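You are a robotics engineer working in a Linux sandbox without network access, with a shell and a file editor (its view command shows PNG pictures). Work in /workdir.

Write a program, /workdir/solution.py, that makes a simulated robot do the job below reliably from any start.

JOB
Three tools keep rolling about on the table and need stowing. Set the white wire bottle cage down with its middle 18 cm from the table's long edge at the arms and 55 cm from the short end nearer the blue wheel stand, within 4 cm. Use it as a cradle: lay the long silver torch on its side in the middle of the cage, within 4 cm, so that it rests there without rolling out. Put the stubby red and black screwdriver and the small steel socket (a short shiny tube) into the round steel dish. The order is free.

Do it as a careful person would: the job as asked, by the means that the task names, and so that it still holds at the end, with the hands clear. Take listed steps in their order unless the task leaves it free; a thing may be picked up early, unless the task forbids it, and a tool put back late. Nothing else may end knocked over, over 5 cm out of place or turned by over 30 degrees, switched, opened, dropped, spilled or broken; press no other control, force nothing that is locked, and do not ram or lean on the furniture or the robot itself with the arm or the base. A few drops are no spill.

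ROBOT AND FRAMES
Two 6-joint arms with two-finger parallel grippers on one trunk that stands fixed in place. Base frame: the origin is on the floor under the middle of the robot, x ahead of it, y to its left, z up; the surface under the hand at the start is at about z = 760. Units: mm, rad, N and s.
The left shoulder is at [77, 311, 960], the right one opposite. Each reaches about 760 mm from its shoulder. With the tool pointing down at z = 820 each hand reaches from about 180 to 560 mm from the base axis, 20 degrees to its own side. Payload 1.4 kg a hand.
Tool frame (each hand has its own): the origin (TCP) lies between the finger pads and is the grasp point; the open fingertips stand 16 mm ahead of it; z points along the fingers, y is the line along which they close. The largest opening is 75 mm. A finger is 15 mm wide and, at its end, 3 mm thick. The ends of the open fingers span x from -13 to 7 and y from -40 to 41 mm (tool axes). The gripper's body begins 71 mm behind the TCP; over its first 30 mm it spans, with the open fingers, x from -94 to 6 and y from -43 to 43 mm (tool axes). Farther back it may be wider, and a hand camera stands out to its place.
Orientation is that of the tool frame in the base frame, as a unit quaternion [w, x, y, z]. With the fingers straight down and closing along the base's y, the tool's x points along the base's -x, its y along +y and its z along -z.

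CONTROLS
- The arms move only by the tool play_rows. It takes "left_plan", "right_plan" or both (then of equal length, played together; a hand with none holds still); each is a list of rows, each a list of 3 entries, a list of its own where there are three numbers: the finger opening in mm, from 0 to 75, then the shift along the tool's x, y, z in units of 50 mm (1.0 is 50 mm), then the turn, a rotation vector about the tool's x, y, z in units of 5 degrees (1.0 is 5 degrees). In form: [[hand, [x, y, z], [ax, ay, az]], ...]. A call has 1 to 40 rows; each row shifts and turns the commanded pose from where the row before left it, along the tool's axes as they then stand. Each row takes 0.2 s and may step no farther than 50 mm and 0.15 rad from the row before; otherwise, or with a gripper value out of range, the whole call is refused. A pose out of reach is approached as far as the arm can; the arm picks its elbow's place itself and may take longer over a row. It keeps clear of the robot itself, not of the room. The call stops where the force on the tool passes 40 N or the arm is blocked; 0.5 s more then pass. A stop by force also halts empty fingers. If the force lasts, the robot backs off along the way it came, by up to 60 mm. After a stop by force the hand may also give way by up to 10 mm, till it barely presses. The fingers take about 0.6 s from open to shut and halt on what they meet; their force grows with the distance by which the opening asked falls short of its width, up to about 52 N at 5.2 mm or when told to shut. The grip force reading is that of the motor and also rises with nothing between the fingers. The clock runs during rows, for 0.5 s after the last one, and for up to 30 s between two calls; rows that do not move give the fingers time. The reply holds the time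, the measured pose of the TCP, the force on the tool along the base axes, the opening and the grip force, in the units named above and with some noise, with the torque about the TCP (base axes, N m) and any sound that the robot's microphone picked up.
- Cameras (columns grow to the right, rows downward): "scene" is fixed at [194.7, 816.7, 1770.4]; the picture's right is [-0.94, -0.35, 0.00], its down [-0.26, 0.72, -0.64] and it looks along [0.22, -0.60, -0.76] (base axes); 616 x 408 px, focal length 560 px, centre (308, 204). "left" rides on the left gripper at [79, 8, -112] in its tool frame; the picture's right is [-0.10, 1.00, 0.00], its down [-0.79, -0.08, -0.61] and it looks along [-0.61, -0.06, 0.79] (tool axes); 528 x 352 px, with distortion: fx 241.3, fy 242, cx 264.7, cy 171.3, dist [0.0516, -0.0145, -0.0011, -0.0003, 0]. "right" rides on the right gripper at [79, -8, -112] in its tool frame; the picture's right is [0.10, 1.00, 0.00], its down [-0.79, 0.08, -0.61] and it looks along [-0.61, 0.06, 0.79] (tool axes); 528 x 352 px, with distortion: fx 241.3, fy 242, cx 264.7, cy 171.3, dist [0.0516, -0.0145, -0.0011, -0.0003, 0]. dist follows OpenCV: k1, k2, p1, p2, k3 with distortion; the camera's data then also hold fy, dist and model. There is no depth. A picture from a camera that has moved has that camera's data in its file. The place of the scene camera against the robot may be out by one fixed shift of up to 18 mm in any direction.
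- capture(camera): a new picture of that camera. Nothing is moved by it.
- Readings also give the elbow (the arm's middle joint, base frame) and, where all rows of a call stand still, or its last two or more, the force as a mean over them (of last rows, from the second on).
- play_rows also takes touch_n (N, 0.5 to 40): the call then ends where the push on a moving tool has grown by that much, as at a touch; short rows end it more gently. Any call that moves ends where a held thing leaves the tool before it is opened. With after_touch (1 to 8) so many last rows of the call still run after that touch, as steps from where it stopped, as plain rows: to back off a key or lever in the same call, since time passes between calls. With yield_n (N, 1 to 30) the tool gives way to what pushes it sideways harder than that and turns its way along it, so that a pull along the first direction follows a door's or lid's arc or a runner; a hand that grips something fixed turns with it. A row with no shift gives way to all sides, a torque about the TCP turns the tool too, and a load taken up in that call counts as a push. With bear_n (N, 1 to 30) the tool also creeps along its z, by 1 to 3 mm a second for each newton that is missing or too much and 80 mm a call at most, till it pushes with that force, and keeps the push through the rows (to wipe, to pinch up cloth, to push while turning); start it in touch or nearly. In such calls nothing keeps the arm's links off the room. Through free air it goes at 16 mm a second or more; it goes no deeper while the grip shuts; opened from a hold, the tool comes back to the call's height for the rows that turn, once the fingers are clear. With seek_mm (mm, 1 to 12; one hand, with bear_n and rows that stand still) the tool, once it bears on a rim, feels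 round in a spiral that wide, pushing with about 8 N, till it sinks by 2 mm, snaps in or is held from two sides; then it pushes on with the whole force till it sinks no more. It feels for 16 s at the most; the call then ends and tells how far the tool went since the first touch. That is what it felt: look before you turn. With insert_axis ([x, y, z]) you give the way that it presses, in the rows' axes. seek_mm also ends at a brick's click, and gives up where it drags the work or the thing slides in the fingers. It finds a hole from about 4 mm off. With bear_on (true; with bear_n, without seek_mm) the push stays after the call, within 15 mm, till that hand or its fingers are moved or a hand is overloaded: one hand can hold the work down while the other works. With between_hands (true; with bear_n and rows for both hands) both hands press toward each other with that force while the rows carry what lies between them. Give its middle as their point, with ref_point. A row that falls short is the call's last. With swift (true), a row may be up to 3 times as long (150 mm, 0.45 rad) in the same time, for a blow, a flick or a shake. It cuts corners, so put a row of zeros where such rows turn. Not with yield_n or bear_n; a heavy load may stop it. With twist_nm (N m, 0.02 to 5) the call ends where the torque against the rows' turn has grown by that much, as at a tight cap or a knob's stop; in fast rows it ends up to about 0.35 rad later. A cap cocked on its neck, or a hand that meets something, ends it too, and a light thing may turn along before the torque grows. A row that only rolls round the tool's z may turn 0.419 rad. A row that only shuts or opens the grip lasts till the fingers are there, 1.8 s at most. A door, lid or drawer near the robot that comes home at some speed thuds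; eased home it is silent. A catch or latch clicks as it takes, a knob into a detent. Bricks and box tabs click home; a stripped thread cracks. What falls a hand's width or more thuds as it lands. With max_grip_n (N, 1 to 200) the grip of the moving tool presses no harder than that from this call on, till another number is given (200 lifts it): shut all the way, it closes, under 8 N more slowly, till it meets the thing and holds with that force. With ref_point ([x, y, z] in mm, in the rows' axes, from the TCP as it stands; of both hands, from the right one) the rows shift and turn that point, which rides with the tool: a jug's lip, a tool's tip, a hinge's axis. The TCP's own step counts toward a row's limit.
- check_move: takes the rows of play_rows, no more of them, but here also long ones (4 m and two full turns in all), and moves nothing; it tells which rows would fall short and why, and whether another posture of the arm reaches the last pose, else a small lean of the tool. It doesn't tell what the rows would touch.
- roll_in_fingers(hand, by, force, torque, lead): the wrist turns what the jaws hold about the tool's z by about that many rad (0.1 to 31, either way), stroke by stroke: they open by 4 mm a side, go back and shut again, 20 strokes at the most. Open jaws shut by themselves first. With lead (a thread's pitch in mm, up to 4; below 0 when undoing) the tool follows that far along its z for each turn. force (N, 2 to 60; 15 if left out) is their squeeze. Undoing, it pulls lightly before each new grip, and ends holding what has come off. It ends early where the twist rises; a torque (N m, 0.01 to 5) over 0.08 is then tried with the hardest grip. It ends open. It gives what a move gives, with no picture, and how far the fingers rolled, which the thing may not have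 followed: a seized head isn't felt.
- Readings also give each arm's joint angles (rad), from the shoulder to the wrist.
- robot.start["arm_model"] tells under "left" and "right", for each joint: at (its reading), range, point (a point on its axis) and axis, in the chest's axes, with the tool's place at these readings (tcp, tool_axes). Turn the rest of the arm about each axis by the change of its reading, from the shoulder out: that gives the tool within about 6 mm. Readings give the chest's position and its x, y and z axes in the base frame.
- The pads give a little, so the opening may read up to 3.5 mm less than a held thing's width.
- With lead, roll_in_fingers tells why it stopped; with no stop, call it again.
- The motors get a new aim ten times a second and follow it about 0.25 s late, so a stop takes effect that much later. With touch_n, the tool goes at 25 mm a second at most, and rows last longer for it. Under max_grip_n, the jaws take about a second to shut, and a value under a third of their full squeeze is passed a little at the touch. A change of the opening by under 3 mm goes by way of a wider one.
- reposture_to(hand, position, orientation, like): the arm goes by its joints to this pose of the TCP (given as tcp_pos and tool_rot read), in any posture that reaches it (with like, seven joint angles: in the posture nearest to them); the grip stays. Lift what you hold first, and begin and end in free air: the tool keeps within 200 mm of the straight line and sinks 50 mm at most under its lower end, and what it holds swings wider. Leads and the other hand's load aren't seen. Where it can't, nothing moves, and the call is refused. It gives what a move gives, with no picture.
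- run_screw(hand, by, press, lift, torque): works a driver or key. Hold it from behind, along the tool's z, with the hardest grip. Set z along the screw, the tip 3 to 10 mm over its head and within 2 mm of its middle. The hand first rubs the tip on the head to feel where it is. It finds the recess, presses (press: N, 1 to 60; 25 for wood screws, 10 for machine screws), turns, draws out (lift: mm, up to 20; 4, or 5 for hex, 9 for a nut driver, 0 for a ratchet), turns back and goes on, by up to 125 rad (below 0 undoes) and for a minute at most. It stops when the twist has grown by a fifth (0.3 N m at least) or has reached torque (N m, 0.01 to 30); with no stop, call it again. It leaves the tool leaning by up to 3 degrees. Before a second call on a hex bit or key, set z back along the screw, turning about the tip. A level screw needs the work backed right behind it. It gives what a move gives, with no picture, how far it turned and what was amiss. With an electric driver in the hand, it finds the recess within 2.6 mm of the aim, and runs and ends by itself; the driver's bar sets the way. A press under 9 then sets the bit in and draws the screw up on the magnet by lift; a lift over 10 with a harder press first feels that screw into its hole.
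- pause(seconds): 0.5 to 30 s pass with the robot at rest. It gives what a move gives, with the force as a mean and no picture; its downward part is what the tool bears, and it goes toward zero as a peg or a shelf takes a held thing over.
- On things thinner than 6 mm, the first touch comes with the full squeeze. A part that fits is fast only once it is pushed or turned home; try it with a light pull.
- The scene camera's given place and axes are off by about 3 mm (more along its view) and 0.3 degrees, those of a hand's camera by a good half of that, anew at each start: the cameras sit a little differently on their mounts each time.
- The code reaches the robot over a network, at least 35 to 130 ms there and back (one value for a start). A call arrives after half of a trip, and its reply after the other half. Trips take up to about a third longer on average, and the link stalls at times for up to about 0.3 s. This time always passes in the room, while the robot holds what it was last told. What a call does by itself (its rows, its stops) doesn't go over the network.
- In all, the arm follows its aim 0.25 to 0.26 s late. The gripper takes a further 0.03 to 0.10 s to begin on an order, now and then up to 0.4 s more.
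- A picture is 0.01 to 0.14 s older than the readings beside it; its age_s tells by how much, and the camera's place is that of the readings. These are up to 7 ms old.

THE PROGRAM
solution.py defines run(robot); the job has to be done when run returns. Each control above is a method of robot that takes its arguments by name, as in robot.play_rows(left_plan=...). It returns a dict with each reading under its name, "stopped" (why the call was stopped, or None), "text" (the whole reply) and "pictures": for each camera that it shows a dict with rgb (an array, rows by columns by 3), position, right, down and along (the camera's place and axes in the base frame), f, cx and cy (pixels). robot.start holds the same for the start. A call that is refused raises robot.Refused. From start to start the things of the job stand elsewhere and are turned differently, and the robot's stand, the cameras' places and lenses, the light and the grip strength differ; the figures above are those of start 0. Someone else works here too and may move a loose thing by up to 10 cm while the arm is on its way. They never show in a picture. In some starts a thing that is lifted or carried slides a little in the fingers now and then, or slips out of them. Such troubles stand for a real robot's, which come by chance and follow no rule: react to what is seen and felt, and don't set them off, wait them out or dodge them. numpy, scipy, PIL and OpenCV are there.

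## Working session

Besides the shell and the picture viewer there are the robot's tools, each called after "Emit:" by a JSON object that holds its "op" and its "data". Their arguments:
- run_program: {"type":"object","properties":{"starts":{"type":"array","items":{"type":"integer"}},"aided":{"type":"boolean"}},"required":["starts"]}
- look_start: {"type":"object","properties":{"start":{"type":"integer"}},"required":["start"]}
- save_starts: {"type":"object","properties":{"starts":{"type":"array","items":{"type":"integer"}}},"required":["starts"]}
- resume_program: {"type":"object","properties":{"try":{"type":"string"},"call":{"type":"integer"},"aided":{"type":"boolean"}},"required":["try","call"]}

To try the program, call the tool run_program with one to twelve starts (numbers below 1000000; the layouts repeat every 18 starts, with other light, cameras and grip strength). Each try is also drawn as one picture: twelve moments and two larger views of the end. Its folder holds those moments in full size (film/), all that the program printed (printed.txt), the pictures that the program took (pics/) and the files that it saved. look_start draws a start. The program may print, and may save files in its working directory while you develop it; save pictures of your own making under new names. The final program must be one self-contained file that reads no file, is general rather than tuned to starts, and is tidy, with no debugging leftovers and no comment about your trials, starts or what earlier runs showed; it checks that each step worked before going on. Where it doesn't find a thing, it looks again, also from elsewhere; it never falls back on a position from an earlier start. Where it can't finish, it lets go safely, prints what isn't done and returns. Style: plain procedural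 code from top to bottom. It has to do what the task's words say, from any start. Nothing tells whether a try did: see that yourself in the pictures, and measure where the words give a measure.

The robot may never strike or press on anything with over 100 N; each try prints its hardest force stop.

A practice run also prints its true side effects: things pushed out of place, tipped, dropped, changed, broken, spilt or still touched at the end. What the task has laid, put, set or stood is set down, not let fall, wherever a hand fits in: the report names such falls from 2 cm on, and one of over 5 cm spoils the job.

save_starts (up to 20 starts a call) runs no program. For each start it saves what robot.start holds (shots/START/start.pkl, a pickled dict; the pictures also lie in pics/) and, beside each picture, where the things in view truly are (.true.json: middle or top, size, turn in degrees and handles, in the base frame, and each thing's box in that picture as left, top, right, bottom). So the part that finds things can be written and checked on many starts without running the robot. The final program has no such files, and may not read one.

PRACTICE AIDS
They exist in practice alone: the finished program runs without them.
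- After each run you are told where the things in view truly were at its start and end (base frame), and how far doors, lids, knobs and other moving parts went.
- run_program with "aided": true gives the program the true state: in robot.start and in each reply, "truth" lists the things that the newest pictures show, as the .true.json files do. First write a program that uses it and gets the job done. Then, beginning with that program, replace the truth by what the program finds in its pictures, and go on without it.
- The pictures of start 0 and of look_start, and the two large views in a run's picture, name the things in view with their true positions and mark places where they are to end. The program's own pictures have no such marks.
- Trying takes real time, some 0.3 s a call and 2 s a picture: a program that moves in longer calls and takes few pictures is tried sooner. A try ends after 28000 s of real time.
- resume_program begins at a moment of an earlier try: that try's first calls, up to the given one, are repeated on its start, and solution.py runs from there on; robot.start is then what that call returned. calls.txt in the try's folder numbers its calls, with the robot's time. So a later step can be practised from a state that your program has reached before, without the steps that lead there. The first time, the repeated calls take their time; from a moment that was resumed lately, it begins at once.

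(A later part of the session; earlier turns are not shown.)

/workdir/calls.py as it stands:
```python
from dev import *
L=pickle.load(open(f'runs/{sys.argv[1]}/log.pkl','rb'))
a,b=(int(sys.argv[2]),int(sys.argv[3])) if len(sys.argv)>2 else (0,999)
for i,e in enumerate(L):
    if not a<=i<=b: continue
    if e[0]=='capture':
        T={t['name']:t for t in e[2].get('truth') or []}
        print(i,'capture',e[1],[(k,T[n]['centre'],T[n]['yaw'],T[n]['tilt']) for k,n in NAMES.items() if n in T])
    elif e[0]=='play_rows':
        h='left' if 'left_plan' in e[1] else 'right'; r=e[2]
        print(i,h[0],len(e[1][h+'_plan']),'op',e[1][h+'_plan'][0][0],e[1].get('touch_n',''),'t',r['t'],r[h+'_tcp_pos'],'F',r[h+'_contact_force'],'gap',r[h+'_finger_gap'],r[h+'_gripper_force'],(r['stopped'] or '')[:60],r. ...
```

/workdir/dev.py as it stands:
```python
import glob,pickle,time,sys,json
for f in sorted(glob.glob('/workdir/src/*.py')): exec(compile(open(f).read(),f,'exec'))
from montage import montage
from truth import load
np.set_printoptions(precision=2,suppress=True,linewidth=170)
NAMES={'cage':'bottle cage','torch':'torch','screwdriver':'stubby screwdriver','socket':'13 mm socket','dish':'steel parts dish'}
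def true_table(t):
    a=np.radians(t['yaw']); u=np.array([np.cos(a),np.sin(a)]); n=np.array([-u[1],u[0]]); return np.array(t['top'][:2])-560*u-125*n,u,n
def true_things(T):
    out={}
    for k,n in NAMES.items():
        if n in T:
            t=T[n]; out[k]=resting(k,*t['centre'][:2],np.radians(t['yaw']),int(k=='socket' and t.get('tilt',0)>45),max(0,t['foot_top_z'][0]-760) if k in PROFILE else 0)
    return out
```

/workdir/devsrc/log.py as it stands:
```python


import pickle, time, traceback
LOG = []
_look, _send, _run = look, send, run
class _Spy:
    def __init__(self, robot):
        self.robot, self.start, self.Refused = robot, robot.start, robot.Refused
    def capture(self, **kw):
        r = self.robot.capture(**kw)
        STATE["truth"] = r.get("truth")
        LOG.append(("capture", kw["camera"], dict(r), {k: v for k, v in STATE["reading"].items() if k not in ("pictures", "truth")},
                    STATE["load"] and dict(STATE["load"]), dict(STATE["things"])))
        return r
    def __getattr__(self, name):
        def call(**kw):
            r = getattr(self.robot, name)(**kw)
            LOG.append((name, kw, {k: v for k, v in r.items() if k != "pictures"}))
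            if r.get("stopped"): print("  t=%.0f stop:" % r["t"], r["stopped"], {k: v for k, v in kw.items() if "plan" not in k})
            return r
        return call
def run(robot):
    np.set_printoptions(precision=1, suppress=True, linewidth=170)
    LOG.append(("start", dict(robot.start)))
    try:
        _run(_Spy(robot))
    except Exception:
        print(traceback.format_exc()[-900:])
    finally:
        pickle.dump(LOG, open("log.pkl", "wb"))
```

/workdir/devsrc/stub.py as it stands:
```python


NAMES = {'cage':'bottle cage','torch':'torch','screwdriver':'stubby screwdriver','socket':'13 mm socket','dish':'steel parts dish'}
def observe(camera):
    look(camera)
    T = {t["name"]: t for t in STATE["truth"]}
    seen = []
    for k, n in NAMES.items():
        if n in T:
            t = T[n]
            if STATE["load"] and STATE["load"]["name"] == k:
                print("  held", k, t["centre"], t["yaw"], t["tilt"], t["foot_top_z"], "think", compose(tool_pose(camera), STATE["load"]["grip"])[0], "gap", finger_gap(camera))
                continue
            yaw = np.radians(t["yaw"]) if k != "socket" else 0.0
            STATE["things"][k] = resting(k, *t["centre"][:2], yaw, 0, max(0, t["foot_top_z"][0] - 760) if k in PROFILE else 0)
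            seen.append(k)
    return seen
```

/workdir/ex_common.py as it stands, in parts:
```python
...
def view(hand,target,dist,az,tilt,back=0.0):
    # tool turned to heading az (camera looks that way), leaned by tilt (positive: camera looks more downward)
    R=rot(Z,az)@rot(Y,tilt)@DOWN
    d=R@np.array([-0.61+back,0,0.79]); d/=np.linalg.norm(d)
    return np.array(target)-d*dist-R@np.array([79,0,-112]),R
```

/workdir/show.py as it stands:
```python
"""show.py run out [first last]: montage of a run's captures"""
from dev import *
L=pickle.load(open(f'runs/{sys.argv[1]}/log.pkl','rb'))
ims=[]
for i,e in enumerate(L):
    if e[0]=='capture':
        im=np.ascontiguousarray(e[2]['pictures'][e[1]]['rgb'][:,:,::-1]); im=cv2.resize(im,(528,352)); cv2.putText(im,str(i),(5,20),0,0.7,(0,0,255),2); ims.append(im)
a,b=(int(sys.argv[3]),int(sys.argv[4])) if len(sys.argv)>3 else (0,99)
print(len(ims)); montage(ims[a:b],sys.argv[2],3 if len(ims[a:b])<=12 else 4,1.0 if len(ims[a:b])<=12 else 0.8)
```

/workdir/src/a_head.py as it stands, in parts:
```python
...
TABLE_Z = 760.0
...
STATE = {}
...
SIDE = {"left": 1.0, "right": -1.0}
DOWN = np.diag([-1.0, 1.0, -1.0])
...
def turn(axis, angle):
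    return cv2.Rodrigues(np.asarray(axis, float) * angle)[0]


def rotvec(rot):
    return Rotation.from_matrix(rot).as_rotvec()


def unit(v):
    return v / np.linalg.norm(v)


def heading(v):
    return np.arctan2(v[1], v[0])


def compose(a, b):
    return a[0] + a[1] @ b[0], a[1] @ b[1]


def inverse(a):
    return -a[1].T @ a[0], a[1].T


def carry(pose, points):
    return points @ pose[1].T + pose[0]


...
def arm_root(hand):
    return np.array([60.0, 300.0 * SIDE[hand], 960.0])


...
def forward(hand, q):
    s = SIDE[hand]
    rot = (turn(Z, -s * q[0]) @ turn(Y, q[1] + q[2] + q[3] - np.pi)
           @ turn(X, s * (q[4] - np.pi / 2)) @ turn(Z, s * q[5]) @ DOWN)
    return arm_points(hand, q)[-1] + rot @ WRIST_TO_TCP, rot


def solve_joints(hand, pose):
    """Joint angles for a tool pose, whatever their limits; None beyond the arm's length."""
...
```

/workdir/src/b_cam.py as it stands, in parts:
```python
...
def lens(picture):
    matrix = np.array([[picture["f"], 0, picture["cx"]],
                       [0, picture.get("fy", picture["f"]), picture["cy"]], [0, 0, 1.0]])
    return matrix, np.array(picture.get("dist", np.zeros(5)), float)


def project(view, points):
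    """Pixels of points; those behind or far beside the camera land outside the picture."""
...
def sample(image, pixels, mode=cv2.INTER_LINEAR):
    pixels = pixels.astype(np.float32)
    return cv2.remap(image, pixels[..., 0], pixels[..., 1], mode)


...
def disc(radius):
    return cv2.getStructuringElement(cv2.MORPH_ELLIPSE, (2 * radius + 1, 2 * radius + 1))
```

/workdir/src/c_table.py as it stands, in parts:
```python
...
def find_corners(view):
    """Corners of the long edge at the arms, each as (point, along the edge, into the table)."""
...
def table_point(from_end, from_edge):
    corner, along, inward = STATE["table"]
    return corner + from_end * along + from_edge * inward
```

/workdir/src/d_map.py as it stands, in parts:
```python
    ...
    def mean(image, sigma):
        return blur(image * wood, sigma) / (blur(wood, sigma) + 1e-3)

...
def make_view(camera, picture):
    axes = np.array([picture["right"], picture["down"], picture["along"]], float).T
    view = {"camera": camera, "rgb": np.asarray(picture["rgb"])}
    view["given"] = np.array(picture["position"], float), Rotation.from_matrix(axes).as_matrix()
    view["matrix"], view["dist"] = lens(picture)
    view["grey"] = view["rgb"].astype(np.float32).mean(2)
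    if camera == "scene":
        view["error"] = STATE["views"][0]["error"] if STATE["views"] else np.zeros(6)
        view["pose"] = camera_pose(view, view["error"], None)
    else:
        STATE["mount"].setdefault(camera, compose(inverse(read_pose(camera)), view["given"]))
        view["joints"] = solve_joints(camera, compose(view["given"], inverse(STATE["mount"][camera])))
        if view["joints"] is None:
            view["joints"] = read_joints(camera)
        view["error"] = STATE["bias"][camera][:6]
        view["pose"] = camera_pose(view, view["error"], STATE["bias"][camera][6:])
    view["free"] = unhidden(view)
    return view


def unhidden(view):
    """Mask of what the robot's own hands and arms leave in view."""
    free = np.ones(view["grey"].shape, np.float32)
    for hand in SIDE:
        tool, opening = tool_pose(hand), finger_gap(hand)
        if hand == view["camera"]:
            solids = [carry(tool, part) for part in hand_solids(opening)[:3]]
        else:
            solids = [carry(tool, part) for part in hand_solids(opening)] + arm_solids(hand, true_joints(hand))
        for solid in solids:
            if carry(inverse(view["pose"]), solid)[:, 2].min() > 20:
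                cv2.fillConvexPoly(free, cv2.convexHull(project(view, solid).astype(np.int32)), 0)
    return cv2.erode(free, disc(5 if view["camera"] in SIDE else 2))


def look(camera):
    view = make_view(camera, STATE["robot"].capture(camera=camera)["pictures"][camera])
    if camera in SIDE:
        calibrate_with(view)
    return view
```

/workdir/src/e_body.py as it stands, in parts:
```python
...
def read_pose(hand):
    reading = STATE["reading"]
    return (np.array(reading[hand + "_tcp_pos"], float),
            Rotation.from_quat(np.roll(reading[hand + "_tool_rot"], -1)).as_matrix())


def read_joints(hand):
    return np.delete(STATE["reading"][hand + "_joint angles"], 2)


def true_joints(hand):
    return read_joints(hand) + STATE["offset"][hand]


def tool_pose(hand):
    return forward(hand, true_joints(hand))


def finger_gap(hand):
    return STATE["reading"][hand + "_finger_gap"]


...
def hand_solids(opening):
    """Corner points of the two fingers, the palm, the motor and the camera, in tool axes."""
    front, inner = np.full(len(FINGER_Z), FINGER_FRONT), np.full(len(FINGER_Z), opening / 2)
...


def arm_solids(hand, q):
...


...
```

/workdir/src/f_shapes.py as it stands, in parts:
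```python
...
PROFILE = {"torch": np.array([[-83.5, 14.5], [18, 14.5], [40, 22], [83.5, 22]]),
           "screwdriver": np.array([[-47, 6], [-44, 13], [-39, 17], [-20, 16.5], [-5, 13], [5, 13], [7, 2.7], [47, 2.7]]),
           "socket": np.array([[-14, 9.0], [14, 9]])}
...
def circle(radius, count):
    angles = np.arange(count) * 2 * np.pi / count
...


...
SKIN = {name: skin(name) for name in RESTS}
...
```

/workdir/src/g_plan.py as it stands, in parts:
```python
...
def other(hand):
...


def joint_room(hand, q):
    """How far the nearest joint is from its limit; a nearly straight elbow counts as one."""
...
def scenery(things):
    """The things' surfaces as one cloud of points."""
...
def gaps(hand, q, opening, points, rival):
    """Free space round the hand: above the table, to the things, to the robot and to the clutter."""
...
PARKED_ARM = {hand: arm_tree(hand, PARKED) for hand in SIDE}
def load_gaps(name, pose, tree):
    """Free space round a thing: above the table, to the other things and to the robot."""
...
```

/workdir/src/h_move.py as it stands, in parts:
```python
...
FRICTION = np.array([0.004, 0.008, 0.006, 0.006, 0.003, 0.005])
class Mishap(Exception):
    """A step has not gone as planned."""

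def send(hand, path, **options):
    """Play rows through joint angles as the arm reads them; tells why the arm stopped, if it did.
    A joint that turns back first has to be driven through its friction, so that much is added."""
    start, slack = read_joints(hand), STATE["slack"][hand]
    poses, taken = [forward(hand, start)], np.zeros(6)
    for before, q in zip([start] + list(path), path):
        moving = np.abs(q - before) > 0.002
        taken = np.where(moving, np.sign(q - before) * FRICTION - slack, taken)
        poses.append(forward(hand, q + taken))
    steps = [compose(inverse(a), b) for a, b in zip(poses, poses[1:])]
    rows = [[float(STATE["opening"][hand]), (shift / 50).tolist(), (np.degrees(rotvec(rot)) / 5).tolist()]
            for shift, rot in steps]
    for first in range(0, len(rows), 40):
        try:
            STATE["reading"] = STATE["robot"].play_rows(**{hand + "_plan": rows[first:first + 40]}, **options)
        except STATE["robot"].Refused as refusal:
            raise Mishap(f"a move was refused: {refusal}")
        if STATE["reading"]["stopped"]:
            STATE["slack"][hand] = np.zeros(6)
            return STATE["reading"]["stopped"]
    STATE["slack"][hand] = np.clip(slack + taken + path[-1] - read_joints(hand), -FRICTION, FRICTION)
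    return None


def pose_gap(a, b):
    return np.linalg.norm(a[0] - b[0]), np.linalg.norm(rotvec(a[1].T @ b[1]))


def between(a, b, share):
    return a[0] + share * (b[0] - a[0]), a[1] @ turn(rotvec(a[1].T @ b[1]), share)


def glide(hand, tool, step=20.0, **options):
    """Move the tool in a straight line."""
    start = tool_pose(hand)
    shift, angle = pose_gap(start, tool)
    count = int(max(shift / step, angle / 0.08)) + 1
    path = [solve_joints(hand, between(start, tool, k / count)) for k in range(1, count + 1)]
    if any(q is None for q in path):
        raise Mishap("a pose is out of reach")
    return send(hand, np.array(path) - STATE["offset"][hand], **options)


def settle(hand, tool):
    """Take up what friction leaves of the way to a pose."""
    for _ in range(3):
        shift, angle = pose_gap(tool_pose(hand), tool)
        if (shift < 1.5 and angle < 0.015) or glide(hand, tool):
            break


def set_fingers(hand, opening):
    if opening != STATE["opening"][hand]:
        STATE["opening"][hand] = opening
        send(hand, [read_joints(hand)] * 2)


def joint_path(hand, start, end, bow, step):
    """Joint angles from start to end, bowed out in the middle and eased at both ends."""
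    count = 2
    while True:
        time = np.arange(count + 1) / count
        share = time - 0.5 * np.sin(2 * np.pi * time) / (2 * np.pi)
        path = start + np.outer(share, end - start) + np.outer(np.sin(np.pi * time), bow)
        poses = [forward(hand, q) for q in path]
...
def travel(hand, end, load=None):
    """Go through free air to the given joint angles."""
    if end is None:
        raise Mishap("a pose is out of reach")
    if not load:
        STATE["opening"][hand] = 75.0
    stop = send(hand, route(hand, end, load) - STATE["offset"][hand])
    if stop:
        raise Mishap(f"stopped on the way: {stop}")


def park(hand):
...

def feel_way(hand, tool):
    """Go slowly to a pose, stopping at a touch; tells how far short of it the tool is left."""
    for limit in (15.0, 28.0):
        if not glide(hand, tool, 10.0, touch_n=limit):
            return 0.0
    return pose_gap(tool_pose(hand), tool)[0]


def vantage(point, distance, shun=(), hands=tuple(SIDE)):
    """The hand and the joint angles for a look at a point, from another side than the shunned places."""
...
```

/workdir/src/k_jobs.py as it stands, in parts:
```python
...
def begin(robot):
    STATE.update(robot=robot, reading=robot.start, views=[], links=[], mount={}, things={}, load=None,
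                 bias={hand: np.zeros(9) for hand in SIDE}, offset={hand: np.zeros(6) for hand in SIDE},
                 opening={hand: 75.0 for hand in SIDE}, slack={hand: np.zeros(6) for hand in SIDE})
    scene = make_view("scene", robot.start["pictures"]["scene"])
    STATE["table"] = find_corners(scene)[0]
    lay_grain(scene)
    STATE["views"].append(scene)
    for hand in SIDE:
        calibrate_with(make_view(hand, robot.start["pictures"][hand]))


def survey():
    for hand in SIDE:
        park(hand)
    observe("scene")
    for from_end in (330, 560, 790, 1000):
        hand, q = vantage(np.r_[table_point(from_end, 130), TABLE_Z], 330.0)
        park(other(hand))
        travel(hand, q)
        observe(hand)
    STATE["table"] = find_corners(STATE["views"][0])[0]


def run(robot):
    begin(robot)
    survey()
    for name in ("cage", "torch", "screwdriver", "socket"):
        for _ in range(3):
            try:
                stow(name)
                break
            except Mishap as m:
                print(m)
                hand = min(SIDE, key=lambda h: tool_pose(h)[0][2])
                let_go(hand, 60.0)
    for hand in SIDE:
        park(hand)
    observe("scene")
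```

```bash
cd /workdir && python show.py 011_start18 v/a.png 1 13; python calls.py 011_start18 13 70 | cut -c1-230; python t_lag.py 011_start18 | tail -45
```

```text
11
13 r 11 op 75.0  t 32.4 [259.0, -438.5, 1010.4] F [1.0, -0.9, 1.6] gap 75.2 0.1  
14 l 29 op 75.0  t 38.8 [632.8, 264.5, 886.3] F [-5.3, -0.4, -0.3] gap 75.2 0.0  
15 capture left [('cage', [722.0, 216.0, 794.0], 103.0, 0), ('torch', [400.0, 18.0, 782.0], -145.0, 0), ('screwdriver', [278.0, -117.0, 776.0], -70.0, 0), ('socket', [354.0, -214.0, 774.0], 31.0, 0)]
16 l 3 op 35.0  t 40.3 [653.1, 246.9, 853.5] F [-11.3, -0.9, -0.1] gap 34.8 0.1  
17 l 5 op 35.0 15.0 t 41.4 [654.9, 245.1, 847.4] F [3.9, 0.3, -0.8] gap 34.8 0.0 stopped in row 2 (left hand): the force on the tool changed  
18 l 5 op 35.0 28.0 t 43.8 [670.7, 224.7, 819.7] F [-7.0, 0.3, 0.3] gap 34.8 0.0  
19 l 1 op 35.0  t 44.6 [676.2, 224.8, 816.2] F [-10.4, 0.2, -0.2] gap 34.8 0.1  
20 l 1 op 35.0  t 45.5 [672.8, 225.4, 809.8] F [1.7, 0.4, 0.0] gap 34.8 0.0  
21 l 1 op 35.0  t 46.2 [670.6, 224.6, 807.5] F [5.1, 0.6, -0.2] gap 34.8 0.0  
22 l 2 op 10.0  t 47.4 [670.1, 224.1, 807.1] F [1.1, 0.5, 0.0] gap 10.0 0.0  
23 l 2 op 0.0  t 48.6 [669.8, 224.4, 810.5] F [-0.1, 0.7, 0.2] gap 3.6 52.2  
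24 l 3 op 0.0  t 50.0 [666.9, 224.2, 820.1] F [-9.0, 1.4, -2.3] gap 3.6 51.9  
25 l 15 op 0.0  t 53.6 [542.6, 9.1, 853.9] F [6.1, -3.2, -0.9] gap 3.4 52.4  
26 capture left [('cage', [561.0, -1.0, 803.0], 94.0, 35), ('torch', [400.0, 18.0, 782.0], -145.0, 0), ('screwdriver', [278.0, -117.0, 776.0], -70.0, 0), ('socket', [354.0, -214.0, 774.0], 31.0, 0), ('dish', [472.0, -152.0, 781.0]
27 l 1 op 0.0  t 59.1 [541.7, 10.3, 853.7] F [-3.0, 0.8, -0.7] gap 3.4 52.1  
28 l 1 op 0.0  t 59.9 [543.5, 8.5, 855.4] F [-5.7, 1.8, -0.5] gap 3.4 52.5  
29 l 1 op 0.0  t 60.7 [543.1, 7.5, 854.9] F [-3.7, 0.9, -0.2] gap 3.4 51.9  
30 l 1 op 0.0  t 61.5 [542.4, 8.5, 850.0] F [-3.2, 1.4, -0.8] gap 3.4 51.8  
31 l 2 op 0.0  t 62.5 [547.4, 4.0, 844.4] F [4.0, -0.7, 3.1] gap 3.4 52.3  
32 l 1 op 0.0  t 63.3 [548.9, 5.5, 842.3] F [-6.9, 2.6, 3.3] gap 3.4 52.1  
33 l 1 op 0.0  t 64.2 [547.4, 3.8, 841.6] F [-7.1, 2.9, 3.1] gap 3.4 51.6  
34 l 1 op 0.0  t 65.0 [547.3, 4.1, 841.6] F [0.5, -0.1, 5.8] gap 3.4 51.8  
35 l 3 op 0.0 15.0 t 66.8 [553.2, 2.9, 839.9] F [-6.5, 2.7, 10.8] gap 3.4 51.9  
36 l 2 op 0.0  t 67.8 [552.2, 2.1, 839.1] F [-2.0, 1.9, 16.0] gap 3.4 51.8  
37 l 2 op 0.0  t 68.8 [551.7, 3.3, 838.2] F [-5.2, 4.2, 18.5] gap 3.4 51.9  
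38 l 2 op 0.0  t 70.3 [554.9, 0.2, 841.4] F [0.3, 0.6, 2.4] gap 3.4 52.3 stopped in row 2 (left hand): the arm was blocked; the comma 
39 l 2 op 35.0  t 71.9 [553.0, 1.5, 840.6] F [-0.3, 1.1, -0.1] gap 34.4 0.1  
40 l 5 op 35.0  t 73.5 [539.1, 30.5, 866.2] F [-0.1, -1.2, -2.0] gap 34.4 0.1  
41 l 3 op 35.0  t 74.7 [528.0, 54.5, 909.5] F [2.1, -1.7, -0.8] gap 34.4 0.1  
42 l 2 op 75.0  t 75.9 [526.8, 55.8, 909.2] F [1.2, -0.4, -0.4] gap 74.6 0.0  
43 capture left [('cage', [574.0, -14.0, 794.0], 92.0, 31), ('torch', [400.0, 18.0, 782.0], -145.0, 0), ('screwdriver', [278.0, -117.0, 776.0], -70.0, 0), ('socket', [354.0, -214.0, 774.0], 31.0, 0), ('dish', [472.0, -152.0, 781.0
44 l 13 op 75.0  t 81.6 [320.0, -21.0, 870.1] F [-2.9, 6.2, -0.2] gap 74.6 0.1  
45 capture left [('cage', [574.0, -14.0, 794.0], 92.0, 31), ('torch', [400.0, 18.0, 782.0], -145.0, 0), ('screwdriver', [278.0, -117.0, 776.0], -70.0, 0), ('socket', [354.0, -214.0, 774.0], 31.0, 0), ('dish', [472.0, -152.0, 781.0
46 l 3 op 74.0  t 83.1 [327.2, -17.9, 831.8] F [0.1, -0.9, 1.8] gap 74.6 0.0  
47 l 1 op 74.0  t 83.9 [325.6, -15.1, 828.5] F [-1.4, 1.7, 1.5] gap 74.6 0.1  
48 l 1 op 74.0  t 84.7 [326.1, -16.7, 828.7] F [3.1, -6.7, -1.3] gap 74.6 0.1  
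49 l 5 op 74.0 15.0 t 87.7 [333.1, -11.7, 780.5] F [-0.5, -0.9, 1.8] gap 74.6 0.1  
50 l 2 op 49.0  t 88.9 [334.0, -11.8, 780.5] F [-0.9, -0.4, 0.9] gap 48.7 0.0  
51 l 2 op 0.0  t 90.0 [334.3, -12.0, 780.4] F [0.5, -3.4, 2.2] gap 43.4 52.3  
52 l 4 op 0.0  t 91.5 [328.9, -8.1, 807.0] F [-0.7, -1.4, -4.5] gap 43.4 51.9  
53 l 40 op 0.0  t 100.2 [415.4, 40.9, 858.9] F [-0.2, -0.2, -2.9] gap 43.3 51.3  
54 l 33 op 0.0  t 107.4 [561.7, 102.6, 863.3] F [-11.3, 0.1, -1.9] gap 43.3 51.4  
55 capture left [('cage', [587.0, -13.0, 794.0], 101.0, 34), ('torch', [560.0, 14.0, 856.0], 90.0, 11), ('screwdriver', [278.0, -117.0, 776.0], -70.0, 0), ('socket', [354.0, -214.0, 774.0], 31.0, 0), ('dish', [472.0, -152.0, 781.0
56 l 2 op 60.0  t 108.9 [563.5, 100.6, 864.7] F [-4.4, 0.4, -0.7] gap 60.4 0.1  
57 l 5 op 60.0  t 110.5 [559.3, 108.2, 910.1] F [-2.3, 0.4, -3.0] gap 60.4 0.1  
58 l 3 op 60.0  t 111.7 [548.5, 118.3, 954.6] F [-8.4, 1.0, -1.6] gap 60.4 0.0  
59 l 2 op 75.0  t 112.9 [550.3, 117.8, 955.2] F [3.9, -0.6, 1.1] gap 74.8 0.1  
60 capture left [('cage', [591.0, -38.0, 794.0], 55.0, 0), ('torch', [564.0, 24.0, 782.0], 67.0, 0), ('screwdriver', [278.0, -117.0, 776.0], -70.0, 0), ('socket', [354.0, -214.0, 774.0], 31.0, 0), ('dish', [472.0, -152.0, 781.0], 
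61 l 2 op 60.0  t 115.0 [549.1, 118.2, 955.4] F [-1.1, -1.0, 0.1] gap 60.3 0.0  
1 l moved [ -35  -32   49   47  -32  580] cmd-meas [  -6   -8    5    5   -6    6] [  -2   -1    1]  r=227
2 r moved [-1313 -139  187  -63  -14 -820] cmd-meas [  -3  -14   10   -7   -6   -5] [  -1    1    1]  r=246
4 l moved [ 666  767 -711 -537 -222 -405] cmd-meas [   2    7   -4   -8  -10   -7] [   2   -3   -2]  r=527
6 l moved [ 372 -166  189  127   69  -16] cmd-meas [   5  -12    0   12    0   -0] [  -3   -0    5]  r=459
8 l moved [-1052 -595  509  412  137  412] cmd-meas [  -7   -8    6    9    4   -0] [  -4   -1    1]  r=229
9 r moved [ 656  284  -45 -171 -337 1320] cmd-meas [   6    9   -3   -2   -5    9] [   1    3   -2]  r=345
11 r moved [-640 -400  481  115  105 -596] cmd-meas [  -3   -5    2    4    1   -3] [  -2    0    0]  r=173
13 r moved [ -16  107 -429   61  242 -720] cmd-meas [  -3    2   -4    2    5   -7] [  -1   -2    1]  r=242
14 l moved [ 600  869 -724 -599 -478 -1466] cmd-meas [   3   13   -2   -9   -8   -5] [   2   -4   -5]  r=574
16 l moved [  33  120  -89  -57   12   28] cmd-meas [   4   14   -9  -10    4   11] [   2   -2   -4]  r=595
17 l moved [   2   16   -7  -11    2    5] cmd-meas [   6   20  -46   33   11   14] [   1   -1    1] stop r=597
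18 l moved [  38  133 -141   -8   21   47] cmd-meas [   9   61 -101   55   15   13] [   1   -3   -8]  r=615
19 l moved [   2   47  -81   31    5   -5] cmd-meas [   8   42  -61   35   11    8] [  -1   -4   -8]  r=621
20 l moved [  -2  -16   51  -30    0   -2] cmd-meas [   9   30  -53   35    5   10] [  -0   -4   -3]  r=617
21 l moved [   2   -5   19   -8    0    2] cmd-meas [   8   29  -75   55    2   10] [   0   -5    3]  r=615
22 l moved [   0    1   -5    7    0    2] cmd-meas [   8   28  -70   48    2    8] [   1   -4    4]  r=615
23 l moved [   0   14  -42   38    0   -2] cmd-meas [   8   14  -28   10    2   10] [   1   -4    0]  r=614
24 l moved [   2  -27   18   12    0    4] cmd-meas [   5   24 -101   48   -2    6] [   8   -4   15]  r=612
25 l moved [ 427 -383  602 -293   58   87] cmd-meas [   7    1  -36   12    1   11] [   4   -6   11]  r=563
27 l moved [  -3    2   -4   10  -12    0] cmd-meas [  -0   17  -51   18   -3   15] [   7   -5    7]  r=562
28 l moved [   0    2   -3   -8    0    7] cmd-meas [   0   26  -55   15   -7   12] [   7   -5    3]  r=565
29 l moved [   2    0    0    0   -2    0] cmd-meas [  -2   36  -60   27   -8    2] [   5   -4   -1]  r=565
30 l moved [  -4   12   -6    5   -5   -4] cmd-meas [   1   33  -58   27   -5    3] [   6   -4   -0]  r=564
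31 l moved [   4    9   21  -63    0   -1] cmd-meas [  -1   43  -32   24   -2    5] [  -1    1  -15]  r=570
32 l moved [  -4    1    9  -14   -4   -4] cmd-meas [   2   50  -27   50    5   11] [  -9    4  -23]  r=571
33 l moved [   4    0    2    0    2    2] cmd-meas [   5   57  -24   73   10   17] [ -16    7  -31]  r=570
34 l moved [   0    0    0    4    2    0] cmd-meas [   3   64  -19   92   13   21] [ -22   12  -38]  r=570
35 l moved [  -4   -3   30  -68    0    3] cmd-meas [   6   92   -3  107   16   22] [ -33   18  -59]  r=576
36 l moved [   4    2    0    1    1    0] cmd-meas [   4  119   12  132   16   24] [ -48   26  -80]  r=575
37 l moved [  -2    1   -4    7    0    0] cmd-meas [   4  144   35  149   17   26] [ -62   34  -98]  r=574Traceback (most recent call last):
  File "/workdir/t_lag.py", line 14, in <module>
    print(i,h[0],'moved',1000*(q-prev[h]),'cmd-meas',1000*(qc-q),cmd[h][0]-read_pose(h)[0],'stop' if e[2]['stopped'] else '', 'r=%.0f'%np.linalg.norm((read_pose(h)[0]-arm_root(h))[:2]))
                                                           ~~^~
TypeError: unsupported operand type(s) for -: 'NoneType' and 'float'
```

View /workdir/v/a.png

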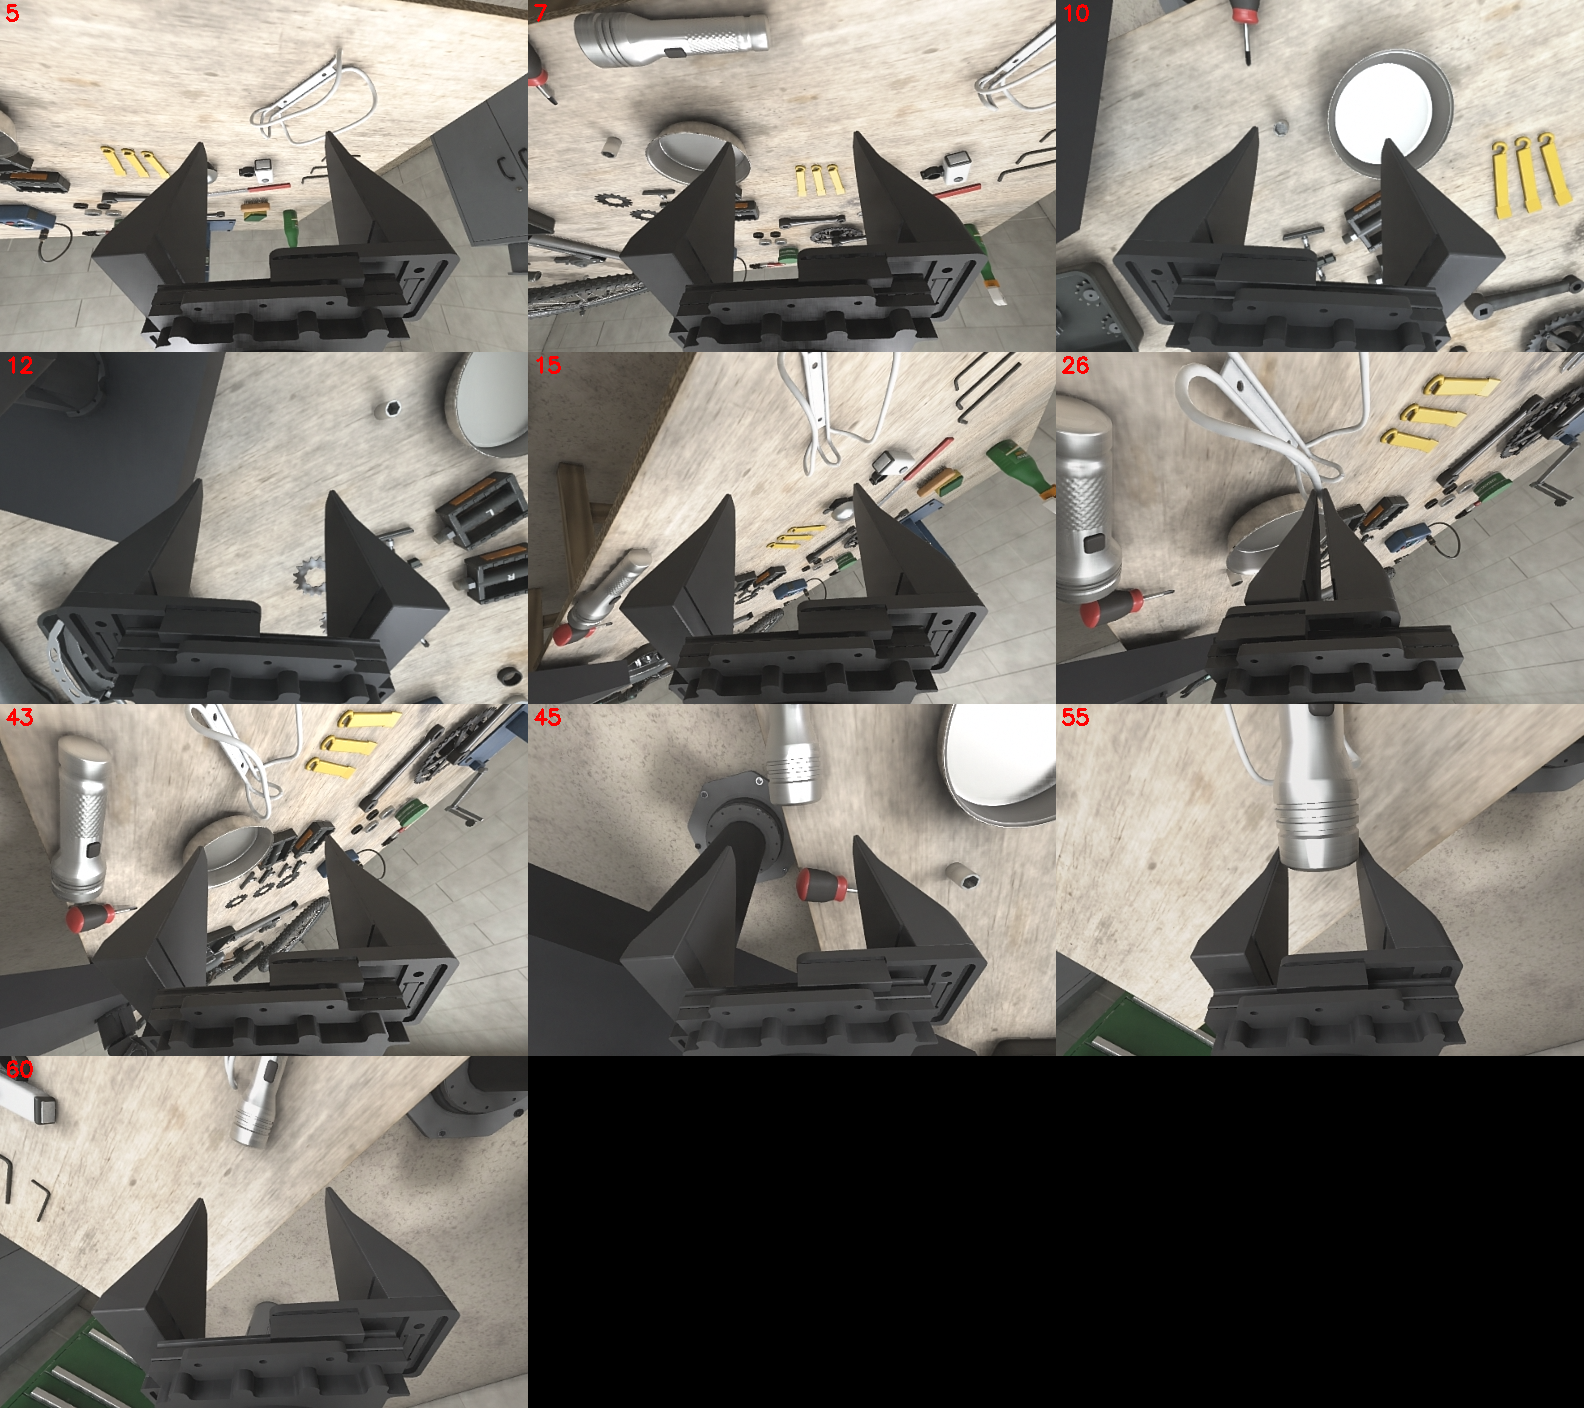

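```bash
cd /workdir
python - <<'E'
s=open('src/h_move.py').read()
a=s.index('def send'); b=s.index('def glide')
s=s[:a]+'''def pose_gap(a, b):
    return np.linalg.norm(a[0] - b[0]), np.linalg.norm(rotvec(a[1].T @ b[1]))


def between(a, b, share):
    return a[0] + share * (b[0] - a[0]), a[1] @ turn(rotvec(a[1].T @ b[1]), share)


def capped(vector, length):
    return vector * min(1, length / (np.linalg.norm(vector) + 1e-9))


def send(hand, path, lead=1.0):
    """Play rows through joint angles as the arm reads them; tells why the arm stopped, if it did.
    The soft arm trails its aim, so the aim keeps its present lead, within bounds, and a joint that
    turns back is driven through its friction."""
    start, slack, aims = read_joints(hand), STATE["slack"][hand], [STATE["aim"][hand]]
    now = forward(hand, start)
    ahead = capped(aims[0][0] - now[0], 16 * lead), turn(capped(rotvec(aims[0][1] @ now[1].T), 0.06 * lead), 1.0)
    taken = np.zeros(6)
    for before, q in zip([start] + list(path), path):
        taken = np.where(np.abs(q - before) > 0.002, np.sign(q - before) * FRICTION - slack, taken)
        pose = forward(hand, q + taken)
        last, aim = aims[-1], (pose[0] + ahead[0], ahead[1] @ pose[1])
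        count = int(np.max(np.divide(pose_gap(last, aim), [48, 0.145]))) + 1
        aims += [between(last, aim, k / count) for k in range(1, count + 1)]
    steps = [compose(inverse(a), b) for a, b in zip(aims, aims[1:])]
    rows = [[float(STATE["opening"][hand]), (shift / 50).tolist(), (np.degrees(rotvec(rot)) / 5).tolist()]
            for shift, rot in steps]
    for first in range(0, len(rows), 40):
        try:
            STATE["reading"] = STATE["robot"].play_rows(**{hand + "_plan": rows[first:first + 40]})
        except STATE["robot"].Refused as refusal:
            raise Mishap(f"a move was refused: {refusal}")
        if STATE["reading"]["stopped"]:
            STATE["aim"][hand], STATE["slack"][hand] = read_pose(hand), np.zeros(6)
            return STATE["reading"]["stopped"]
        STATE["aim"][hand] = aims[min(first + 40, len(rows))]
    STATE["slack"][hand] = np.clip(slack + taken + path[-1] - read_joints(hand), -FRICTION, FRICTION)
    return None


'''+s[b:]
s=s.replace('def glide(hand, tool, step=20.0, **options):','def glide(hand, tool, step=20.0):').replace(' - STATE["offset"][hand], **options)',' - STATE["offset"][hand])')
a=s.index('def settle'); b=s.index('def set_fingers')
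s=s[:a]+'''def reach(hand, tool, step=20.0):
    """Move straight to a pose and take up what friction leaves of the way; tells how far off the tool stays."""
    for _ in range(4):
        stop = glide(hand, tool, step)
        shift, angle = pose_gap(tool_pose(hand), tool)
        if stop or (shift < 1.6 and angle < 0.016):
            break
    return shift


'''+s[b:]
s=s[:s.index('def feel_way')]+'''def vantage(points, near=None, shun=(), distances=(220.0, 280.0, 360.0)):
    """The hand and the joint angles for a good look at some points, from another side than the shunned
    places. With near, a hand and its joint angles, that hand looks from a like posture."""
    load, middle, options = STATE["load"], points.mean(0), []
    for hand in [near[0]] if near else SIDE:
        mount, like = STATE["mount"][hand], near[1] if near else true_joints(hand)
        eye = {**STATE["lens"][hand], "pose": mount}
        free = masked(eye, own_solids(finger_gap(hand) if load else 75.0) + load_solids(hand))
        radial = heading(middle - arm_root(hand))
        turns = [turn(Z, radial + swing) @ turn(Y, lean) @ DOWN
                 for swing in np.radians(np.arange(-100, 101, 20)) for lean in np.radians(np.arange(-40, 31, 10))]
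        for rot in turns + [forward(hand, like)[1]]:
            for sight in ([0, -0.35, 1], [0, -0.15, 1], [-0.55, -0.35, 1], [0.55, -0.35, 1]):
                way = rot @ mount[1] @ unit(np.array(sight))
                for distance in distances:
                    tool = middle - distance * way - rot @ mount[0], rot
                    q = solve_joints(hand, tool)
                    if joint_room(hand, q) > 0.12:
                        seen = sample(free, project(eye, carry(inverse(tool), points))[None]).mean()
                        alike = sum(max(way @ unit(middle - place) - 0.8, 0) for place in shun)
                        options.append((6 * (1 - seen) + 3 * (np.arccos(-way[2]) - 0.35) ** 2 + distance / 150
                                        + 0.4 * abs(sight[0]) + (0.7 if near else 0.2) * np.abs(q - like).max()
                                        + 15 * alike, hand, q))
    cloud = scenery(STATE["things"])
    for _, hand, q in sorted(options, key=lambda option: option[0]):
        if (gaps(hand, q, 75.0, cloud, PARKED_ARM[other(hand)]) > [60, 25, 20, 30]).all():
            if not load or (load_gaps(load["name"], compose(forward(hand, q), load["grip"]), cKDTree(cloud)) > 20).all():
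                return hand, q
    raise Mishap("no place to look from")
'''
open('src/h_move.py','w').write(s)

s=open('src/d_map.py').read()
a=s.index('def unhidden'); b=s.index('def look(')
s=s[:a]+'''def masked(view, solids):
    """Mask of what some convex solids leave in view."""
    free = np.ones(view["shape"], np.float32)
    for solid in solids:
        ahead = solid[carry(inverse(view["pose"]), solid)[:, 2] > 20]
        if len(ahead) > len(solid) / 2:
            cv2.fillConvexPoly(free, cv2.convexHull(project(view, ahead).astype(np.int32)), 0)
    return cv2.erode(free, disc(3), borderValue=0)


def own_solids(opening):
    """What a hand's camera sees of that hand."""
    return hand_solids(opening)[:3]


def load_solids(hand):
    """Slices of the solid thing that a hand holds, in its tool's axes."""
    load = STATE["load"]
    if not load or load["hand"] != hand or load["name"] not in PROFILE:
        return []
    points = carry(load["grip"], SKIN[load["name"]] * [1.05, 1.15, 1.15])
    return [points[k:k + 24] for k in range(0, len(points) - 12, 12)]


def unhidden(view):
    """Mask of what the robot's own hands and arms leave in view."""
    solids = []
    for hand in SIDE:
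        if hand == view["camera"]:
            tool = compose(view["pose"], inverse(STATE["mount"][hand]))
            solids += [carry(tool, part) for part in own_solids(finger_gap(hand))]
        else:
            solids += [carry(tool_pose(hand), part) for part in hand_solids(finger_gap(hand))]
            solids += arm_solids(hand, true_joints(hand))
    return masked(view, solids)


'''+s[b:]
s=s.replace('''    view["matrix"], view["dist"] = lens(picture)
''','''    view.update(STATE["lens"].setdefault(camera, lens(picture)))
''')
s=s.replace('''    view["free"] = unhidden(view)
''','''    view["clear"] = unhidden(view)
    view["free"] = view["clear"] * masked(view, [carry(tool_pose(hand), part) for hand in SIDE for part in load_solids(hand)])
''')
open('src/d_map.py','w').write(s)
s=open('src/b_cam.py').read()
s=s.replace('''    return matrix, np.array(picture.get("dist", np.zeros(5)), float)''','''    return {"matrix": matrix, "dist": np.array(picture.get("dist", np.zeros(5)), float),
            "shape": np.shape(picture["rgb"])[:2]}''')
open('src/b_cam.py','w').write(s)
s=open('src/k_jobs.py').read()
s=s.replace('things={}, load=None,','lens={}, things={}, load=None,')
s=s.replace('''    scene = make_view("scene", robot''','''    STATE["aim"] = {hand: read_pose(hand) for hand in SIDE}
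    scene = make_view("scene", robot''')
a=s.index('def survey'); b=s.index('def run(')
s=s[:a]+'''def inspect(points, **wishes):
    """Look at some points with a hand camera; tells which things were seen."""
    hand, q = vantage(points, **wishes)
    park(other(hand))
    travel(hand, q, STATE["load"])
    return observe(hand)


def patch_of_table(from_end, from_edge, radius):
    return np.r_[table_point(from_end, from_edge), TABLE_Z + 15] + np.vstack([circle(radius, 12), circle(radius / 2, 6)])


def survey():
    for hand in SIDE:
        park(hand)
    observe("scene")
    for from_end in (340, 560, 780, 980):
        inspect(patch_of_table(from_end, 130, 130), distances=(320.0, 400.0))
    STATE["table"] = find_corners(STATE["views"][0])[0]


'''+s[b:]
open('src/k_jobs.py','w').write(s)
E
cat > devsrc/collect.py <<'E'


def run(robot):
    begin(robot)
    survey()
    for name in ("cage", "torch", "screwdriver", "socket", "dish"):
        pts = carry(STATE["things"][name], SKIN[name])[::5]
        inspect(pts)
        inspect(pts, shun=[STATE["views"][-1]["pose"][0]])
    for hand in SIDE:
        park(hand)
    observe("scene")
E
./build.sh devsrc/stub.py devsrc/collect.py devsrc/log.py
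```

```text
1182 solution.py
```

Emit:
{"op": "run_program", "data": {"starts": [3,6,41], "aided": true}}

```text
start 3: the program ran to its end; ended at 105 s after 38 calls; force stops 0; side effects: none; picture: runs/012_start3/film.png
truly, at the start (base frame, mm): bottle cage middle [696.0, 94.0, 794.0], turned 40.0 degrees; table front strip top [534.0, 18.0, 760.0], turned -135.0 degrees; torch middle [424.0, 33.0, 782.0], turned 62.0 degrees; stubby screwdriver middle [317.0, -71.0, 776.0], turned -42.0 degrees; parts dish top [453.0, -158.0, 774.0], turned 27.0 degrees; 13 mm socket middle [271.0, -337.0, 774.0], turned -178.0 degrees; steel parts dish middle [453.0, -158.0, 781.0], turned 27.0 degrees; worn brake pad middle [448.0, -367.0, 765.0], turned -145.0 degrees; left pedal middle [537.0, -283.0, 772.0], turned -123.0 degrees; left pedal spindle middle [507.0, -330.0, 772.0], turned to -0.0 degrees (shut 0.0, open 360.0); new brake pad middle [489.0, -409.0, 765.0], turned -136.0 degrees; 16-tooth sprocket middle [368.0, -452.0, 761.0], turned -135.0 degrees; right pedal spindle middle [578.0, -387.0, 772.0], turned to -0.0 degrees (shut 0.0, open 360.0); right pedal middle [622.0, -353.0, 772.0], turned -143.0 degrees; worn brake pad middle [533.0, -456.0, 765.0], turned -127.0 degrees; tyre lever middle [679.0, -167.0, 764.0], turned -51.0 degrees
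truly, at the end (base frame, mm): bottle cage middle [696.0, 94.0, 794.0], turned 40.0 degrees; table front strip top [534.0, 18.0, 760.0], turned -135.0 degrees; torch middle [424.0, 33.0, 782.0], turned 62.0 degrees; stubby screwdriver middle [317.0, -71.0, 776.0], turned -42.0 degrees; parts dish top [453.0, -158.0, 774.0], turned 27.0 degrees; 13 mm socket middle [271.0, -337.0, 774.0], turned -178.0 degrees; 16-tooth sprocket middle [368.0, -452.0, 761.0], turned -135.0 degrees; jockey wheel middle [176.0, -565.0, 767.0], turned -115.0 degrees; jockey wheel middle [221.0, -620.0, 767.0], turned -135.0 degrees; derailleur clamp band middle [133.0, -626.0, 790.0], turned to 0.0 degrees (shut 0.0, open 100.0); gear tray middle [142.0, -623.0, 777.0], turned 125.0 degrees; 18-tooth sprocket middle [442.0, -513.0, 761.0], turned -115.0 degrees; worn brake pad middle [448.0, -367.0, 765.0], turned -145.0 degrees; front derailleur middle [113.0, -645.0, 782.0], turned -135.0 degrees; derailleur cage middle [79.0, -659.0, 806.0], slid to -0.0 (shut 0.0, open 12.0); new brake pad middle [489.0, -409.0, 765.0], turned -136.0 degrees
truly, parts that move: left pedal spindle turns from 0 (shut) to 360 (open) degrees: -0 at the start, -0 to -0 on the way, -0 at the end; right pedal spindle turns from 0 (shut) to 360 (open) degrees: -0 at the start, -0 to -0 on the way, -0 at the end; bell lever turns from 0 (shut) to 20 (open) degrees: -0 at the start, -0 to -0 on the way, -0 at the end; derailleur clamp band turns from 0 (shut) to 100 (open) degrees: 0 at the start, 0 to 0 on the way, 0 at the end; lamp key slides from 0 (shut) to 2 (open) mm: -0 at the start, -0 to -0 on the way, -0 at the end; derailleur cage slides from 0 (shut) to 12 (open) mm: -0 at the start, -0 to -0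 on the way, -0 at the end

start 6: the program ran to its end; ended at 86 s after 35 calls; force stops 0; side effects: none; picture: runs/012_start6/film.png
truly, at the start (base frame, mm): bottle cage middle [415.0, 433.0, 794.0], turned 84.0 degrees; table front strip top [315.0, 340.0, 760.0], turned -90.0 degrees; torch middle [213.0, 343.0, 782.0], turned 95.0 degrees; stubby screwdriver middle [226.0, 149.0, 776.0], turned -97.0 degrees; parts dish top [397.0, 131.0, 774.0], turned 89.0 degrees; 13 mm socket middle [299.0, -91.0, 774.0], turned 130.0 degrees; steel parts dish middle [397.0, 131.0, 781.0], turned 89.0 degrees; bell lever middle [526.0, 468.0, 777.0], turned to -0.0 degrees (shut 0.0, open 20.0); worn brake pad middle [526.0, 7.0, 765.0], turned -100.0 degrees; bicycle bell middle [574.0, 485.0, 782.0], turned -70.0 degrees; tyre lever middle [560.0, 385.0, 764.0], turned 8.0 degrees; tyre lever middle [554.0, 349.0, 764.0], turned 1.0 degrees; tyre lever middle [548.0, 312.0, 764.0], turned -6.0 degrees; left pedal spindle middle [542.0, 75.0, 772.0], turned to -0.0 degrees (shut 0.0, open 360.0); left pedal middle [530.0, 130.0, 772.0], turned -78.0 degrees; 16-tooth sprocket middle [530.0, -110.0, 761.0], turned -90.0 degrees
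truly, at the end (base frame, mm): bottle cage middle [415.0, 433.0, 794.0], turned 84.0 degrees; table front strip top [315.0, 340.0, 760.0], turned -90.0 degrees; torch middle [213.0, 343.0, 782.0], turned 95.0 degrees; stubby screwdriver middle [226.0, 149.0, 776.0], turned -97.0 degrees; parts dish top [397.0, 131.0, 774.0], turned 89.0 degrees; 13 mm socket middle [299.0, -91.0, 774.0], turned 130.0 degrees; derailleur cage middle [472.0, -460.0, 806.0], slid to -0.0 (shut 0.0, open 12.0); front derailleur middle [486.0, -426.0, 782.0], turned -90.0 degrees; gear tray middle [491.0, -390.0, 777.0], turned 170.0 degrees; jockey wheel middle [474.0, -326.0, 767.0], turned -70.0 degrees; saddle middle [479.0, -620.0, 793.0], turned -167.0 degrees; bell lever middle [526.0, 468.0, 777.0], turned to -0.0 degrees (shut 0.0, open 20.0); derailleur cable arm middle [568.0, -458.0, 802.0], turned to -0.0 degrees (shut 0.0, open 25.0); bicycle bell middle [574.0, 485.0, 782.0], turned -70.0 degrees; jockey wheel middle [544.0, -332.0, 767.0], turned -90.0 degrees; tyre lever middle [560.0, 385.0, 764.0], turned 8.0 degrees
truly, parts that move: bell lever turns from 0 (shut) to 20 (open) degrees: -0 at the start, -0 to -0 on the way, -0 at the end; left pedal spindle turns from 0 (shut) to 360 (open) degrees: -0 at the start, -0 to -0 on the way, -0 at the end; derailleur clamp band turns from 0 (shut) to 100 (open) degrees: 0 at the start, 0 to 0 on the way, 0 at the end; lamp key slides from 0 (shut) to 2 (open) mm: -0 at the start, -0 to -0 on the way, -0 at the end; right pedal spindle turns from 0 (shut) to 360 (open) degrees: -0 at the start, -0 to -0 on the way, -0 at the end; derailleur cage slides from 0 (shut) to 12 (open) mm: -0 at the start, -0 to -0 on the way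, -0 at the end; derailleur cable arm turns from 0 (shut) to 25 (open) degrees: -0 at the start, -0 to -0 on the way, -0 at the end

start 41: the program ran to its end; ended at 102 s after 38 calls; force stops 0; side effects: none; picture: runs/012_start41/film.png
truly, at the start (base frame, mm): bottle cage middle [615.0, 172.0, 794.0], turned -126.0 degrees; table front strip top [499.0, 53.0, 760.0], turned -135.0 degrees; torch middle [421.0, 84.0, 782.0], turned 55.0 degrees; stubby screwdriver middle [266.0, -55.0, 776.0], turned 103.0 degrees; parts dish top [409.0, -139.0, 774.0], turned -40.0 degrees; 13 mm socket middle [192.0, -102.0, 774.0], turned -104.0 degrees; steel parts dish middle [409.0, -139.0, 781.0], turned -40.0 degrees; worn brake pad middle [412.0, -331.0, 765.0], turned -145.0 degrees; left pedal spindle middle [472.0, -294.0, 772.0], turned to -0.0 degrees (shut 0.0, open 360.0); left pedal middle [502.0, -247.0, 772.0], turned -123.0 degrees; 16-tooth sprocket middle [332.0, -417.0, 761.0], turned -135.0 degrees; new brake pad middle [453.0, -374.0, 765.0], turned -136.0 degrees
truly, at the end (base frame, mm): bottle cage middle [615.0, 172.0, 794.0], turned -126.0 degrees; table front strip top [499.0, 53.0, 760.0], turned -135.0 degrees; torch middle [421.0, 84.0, 782.0], turned 55.0 degrees; stubby screwdriver middle [266.0, -55.0, 776.0], turned 103.0 degrees; parts dish top [409.0, -139.0, 774.0], turned -40.0 degrees; 13 mm socket middle [192.0, -102.0, 774.0], turned -104.0 degrees; 16-tooth sprocket middle [332.0, -417.0, 761.0], turned -135.0 degrees; jockey wheel middle [140.0, -530.0, 767.0], turned -115.0 degrees; 18-tooth sprocket middle [407.0, -477.0, 761.0], turned -115.0 degrees; jockey wheel middle [185.0, -584.0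, 767.0], turned -135.0 degrees; worn brake pad middle [412.0, -331.0, 765.0], turned -145.0 degrees; new brake pad middle [453.0, -374.0, 765.0], turned -136.0 degrees; derailleur clamp band middle [97.0, -591.0, 790.0], turned to 0.0 degrees (shut 0.0, open 100.0); gear tray middle [107.0, -587.0, 777.0], turned 125.0 degrees; worn brake pad middle [498.0, -421.0, 765.0], turned -127.0 degrees; left pedal spindle middle [472.0, -294.0, 772.0], turned to -0.0 degrees (shut 0.0, open 360.0)
truly, parts that move: left pedal spindle turns from 0 (shut) to 360 (open) degrees: -0 at the start, -0 to -0 on the way, -0 at the end; derailleur clamp band turns from 0 (shut) to 100 (open) degrees: 0 at the start, 0 to 0 on the way, 0 at the end; right pedal spindle turns from 0 (shut) to 360 (open) degrees: -0 at the start, -0 to -0 on the way, -0 at the end; bell lever turns from 0 (shut) to 20 (open) degrees: -0 at the start, -0 to -0 on the way, -0 at the end; derailleur cage slides from 0 (shut) to 12 (open) mm: -0 at the start, -0 to -0 on the way, -0 at the end
```

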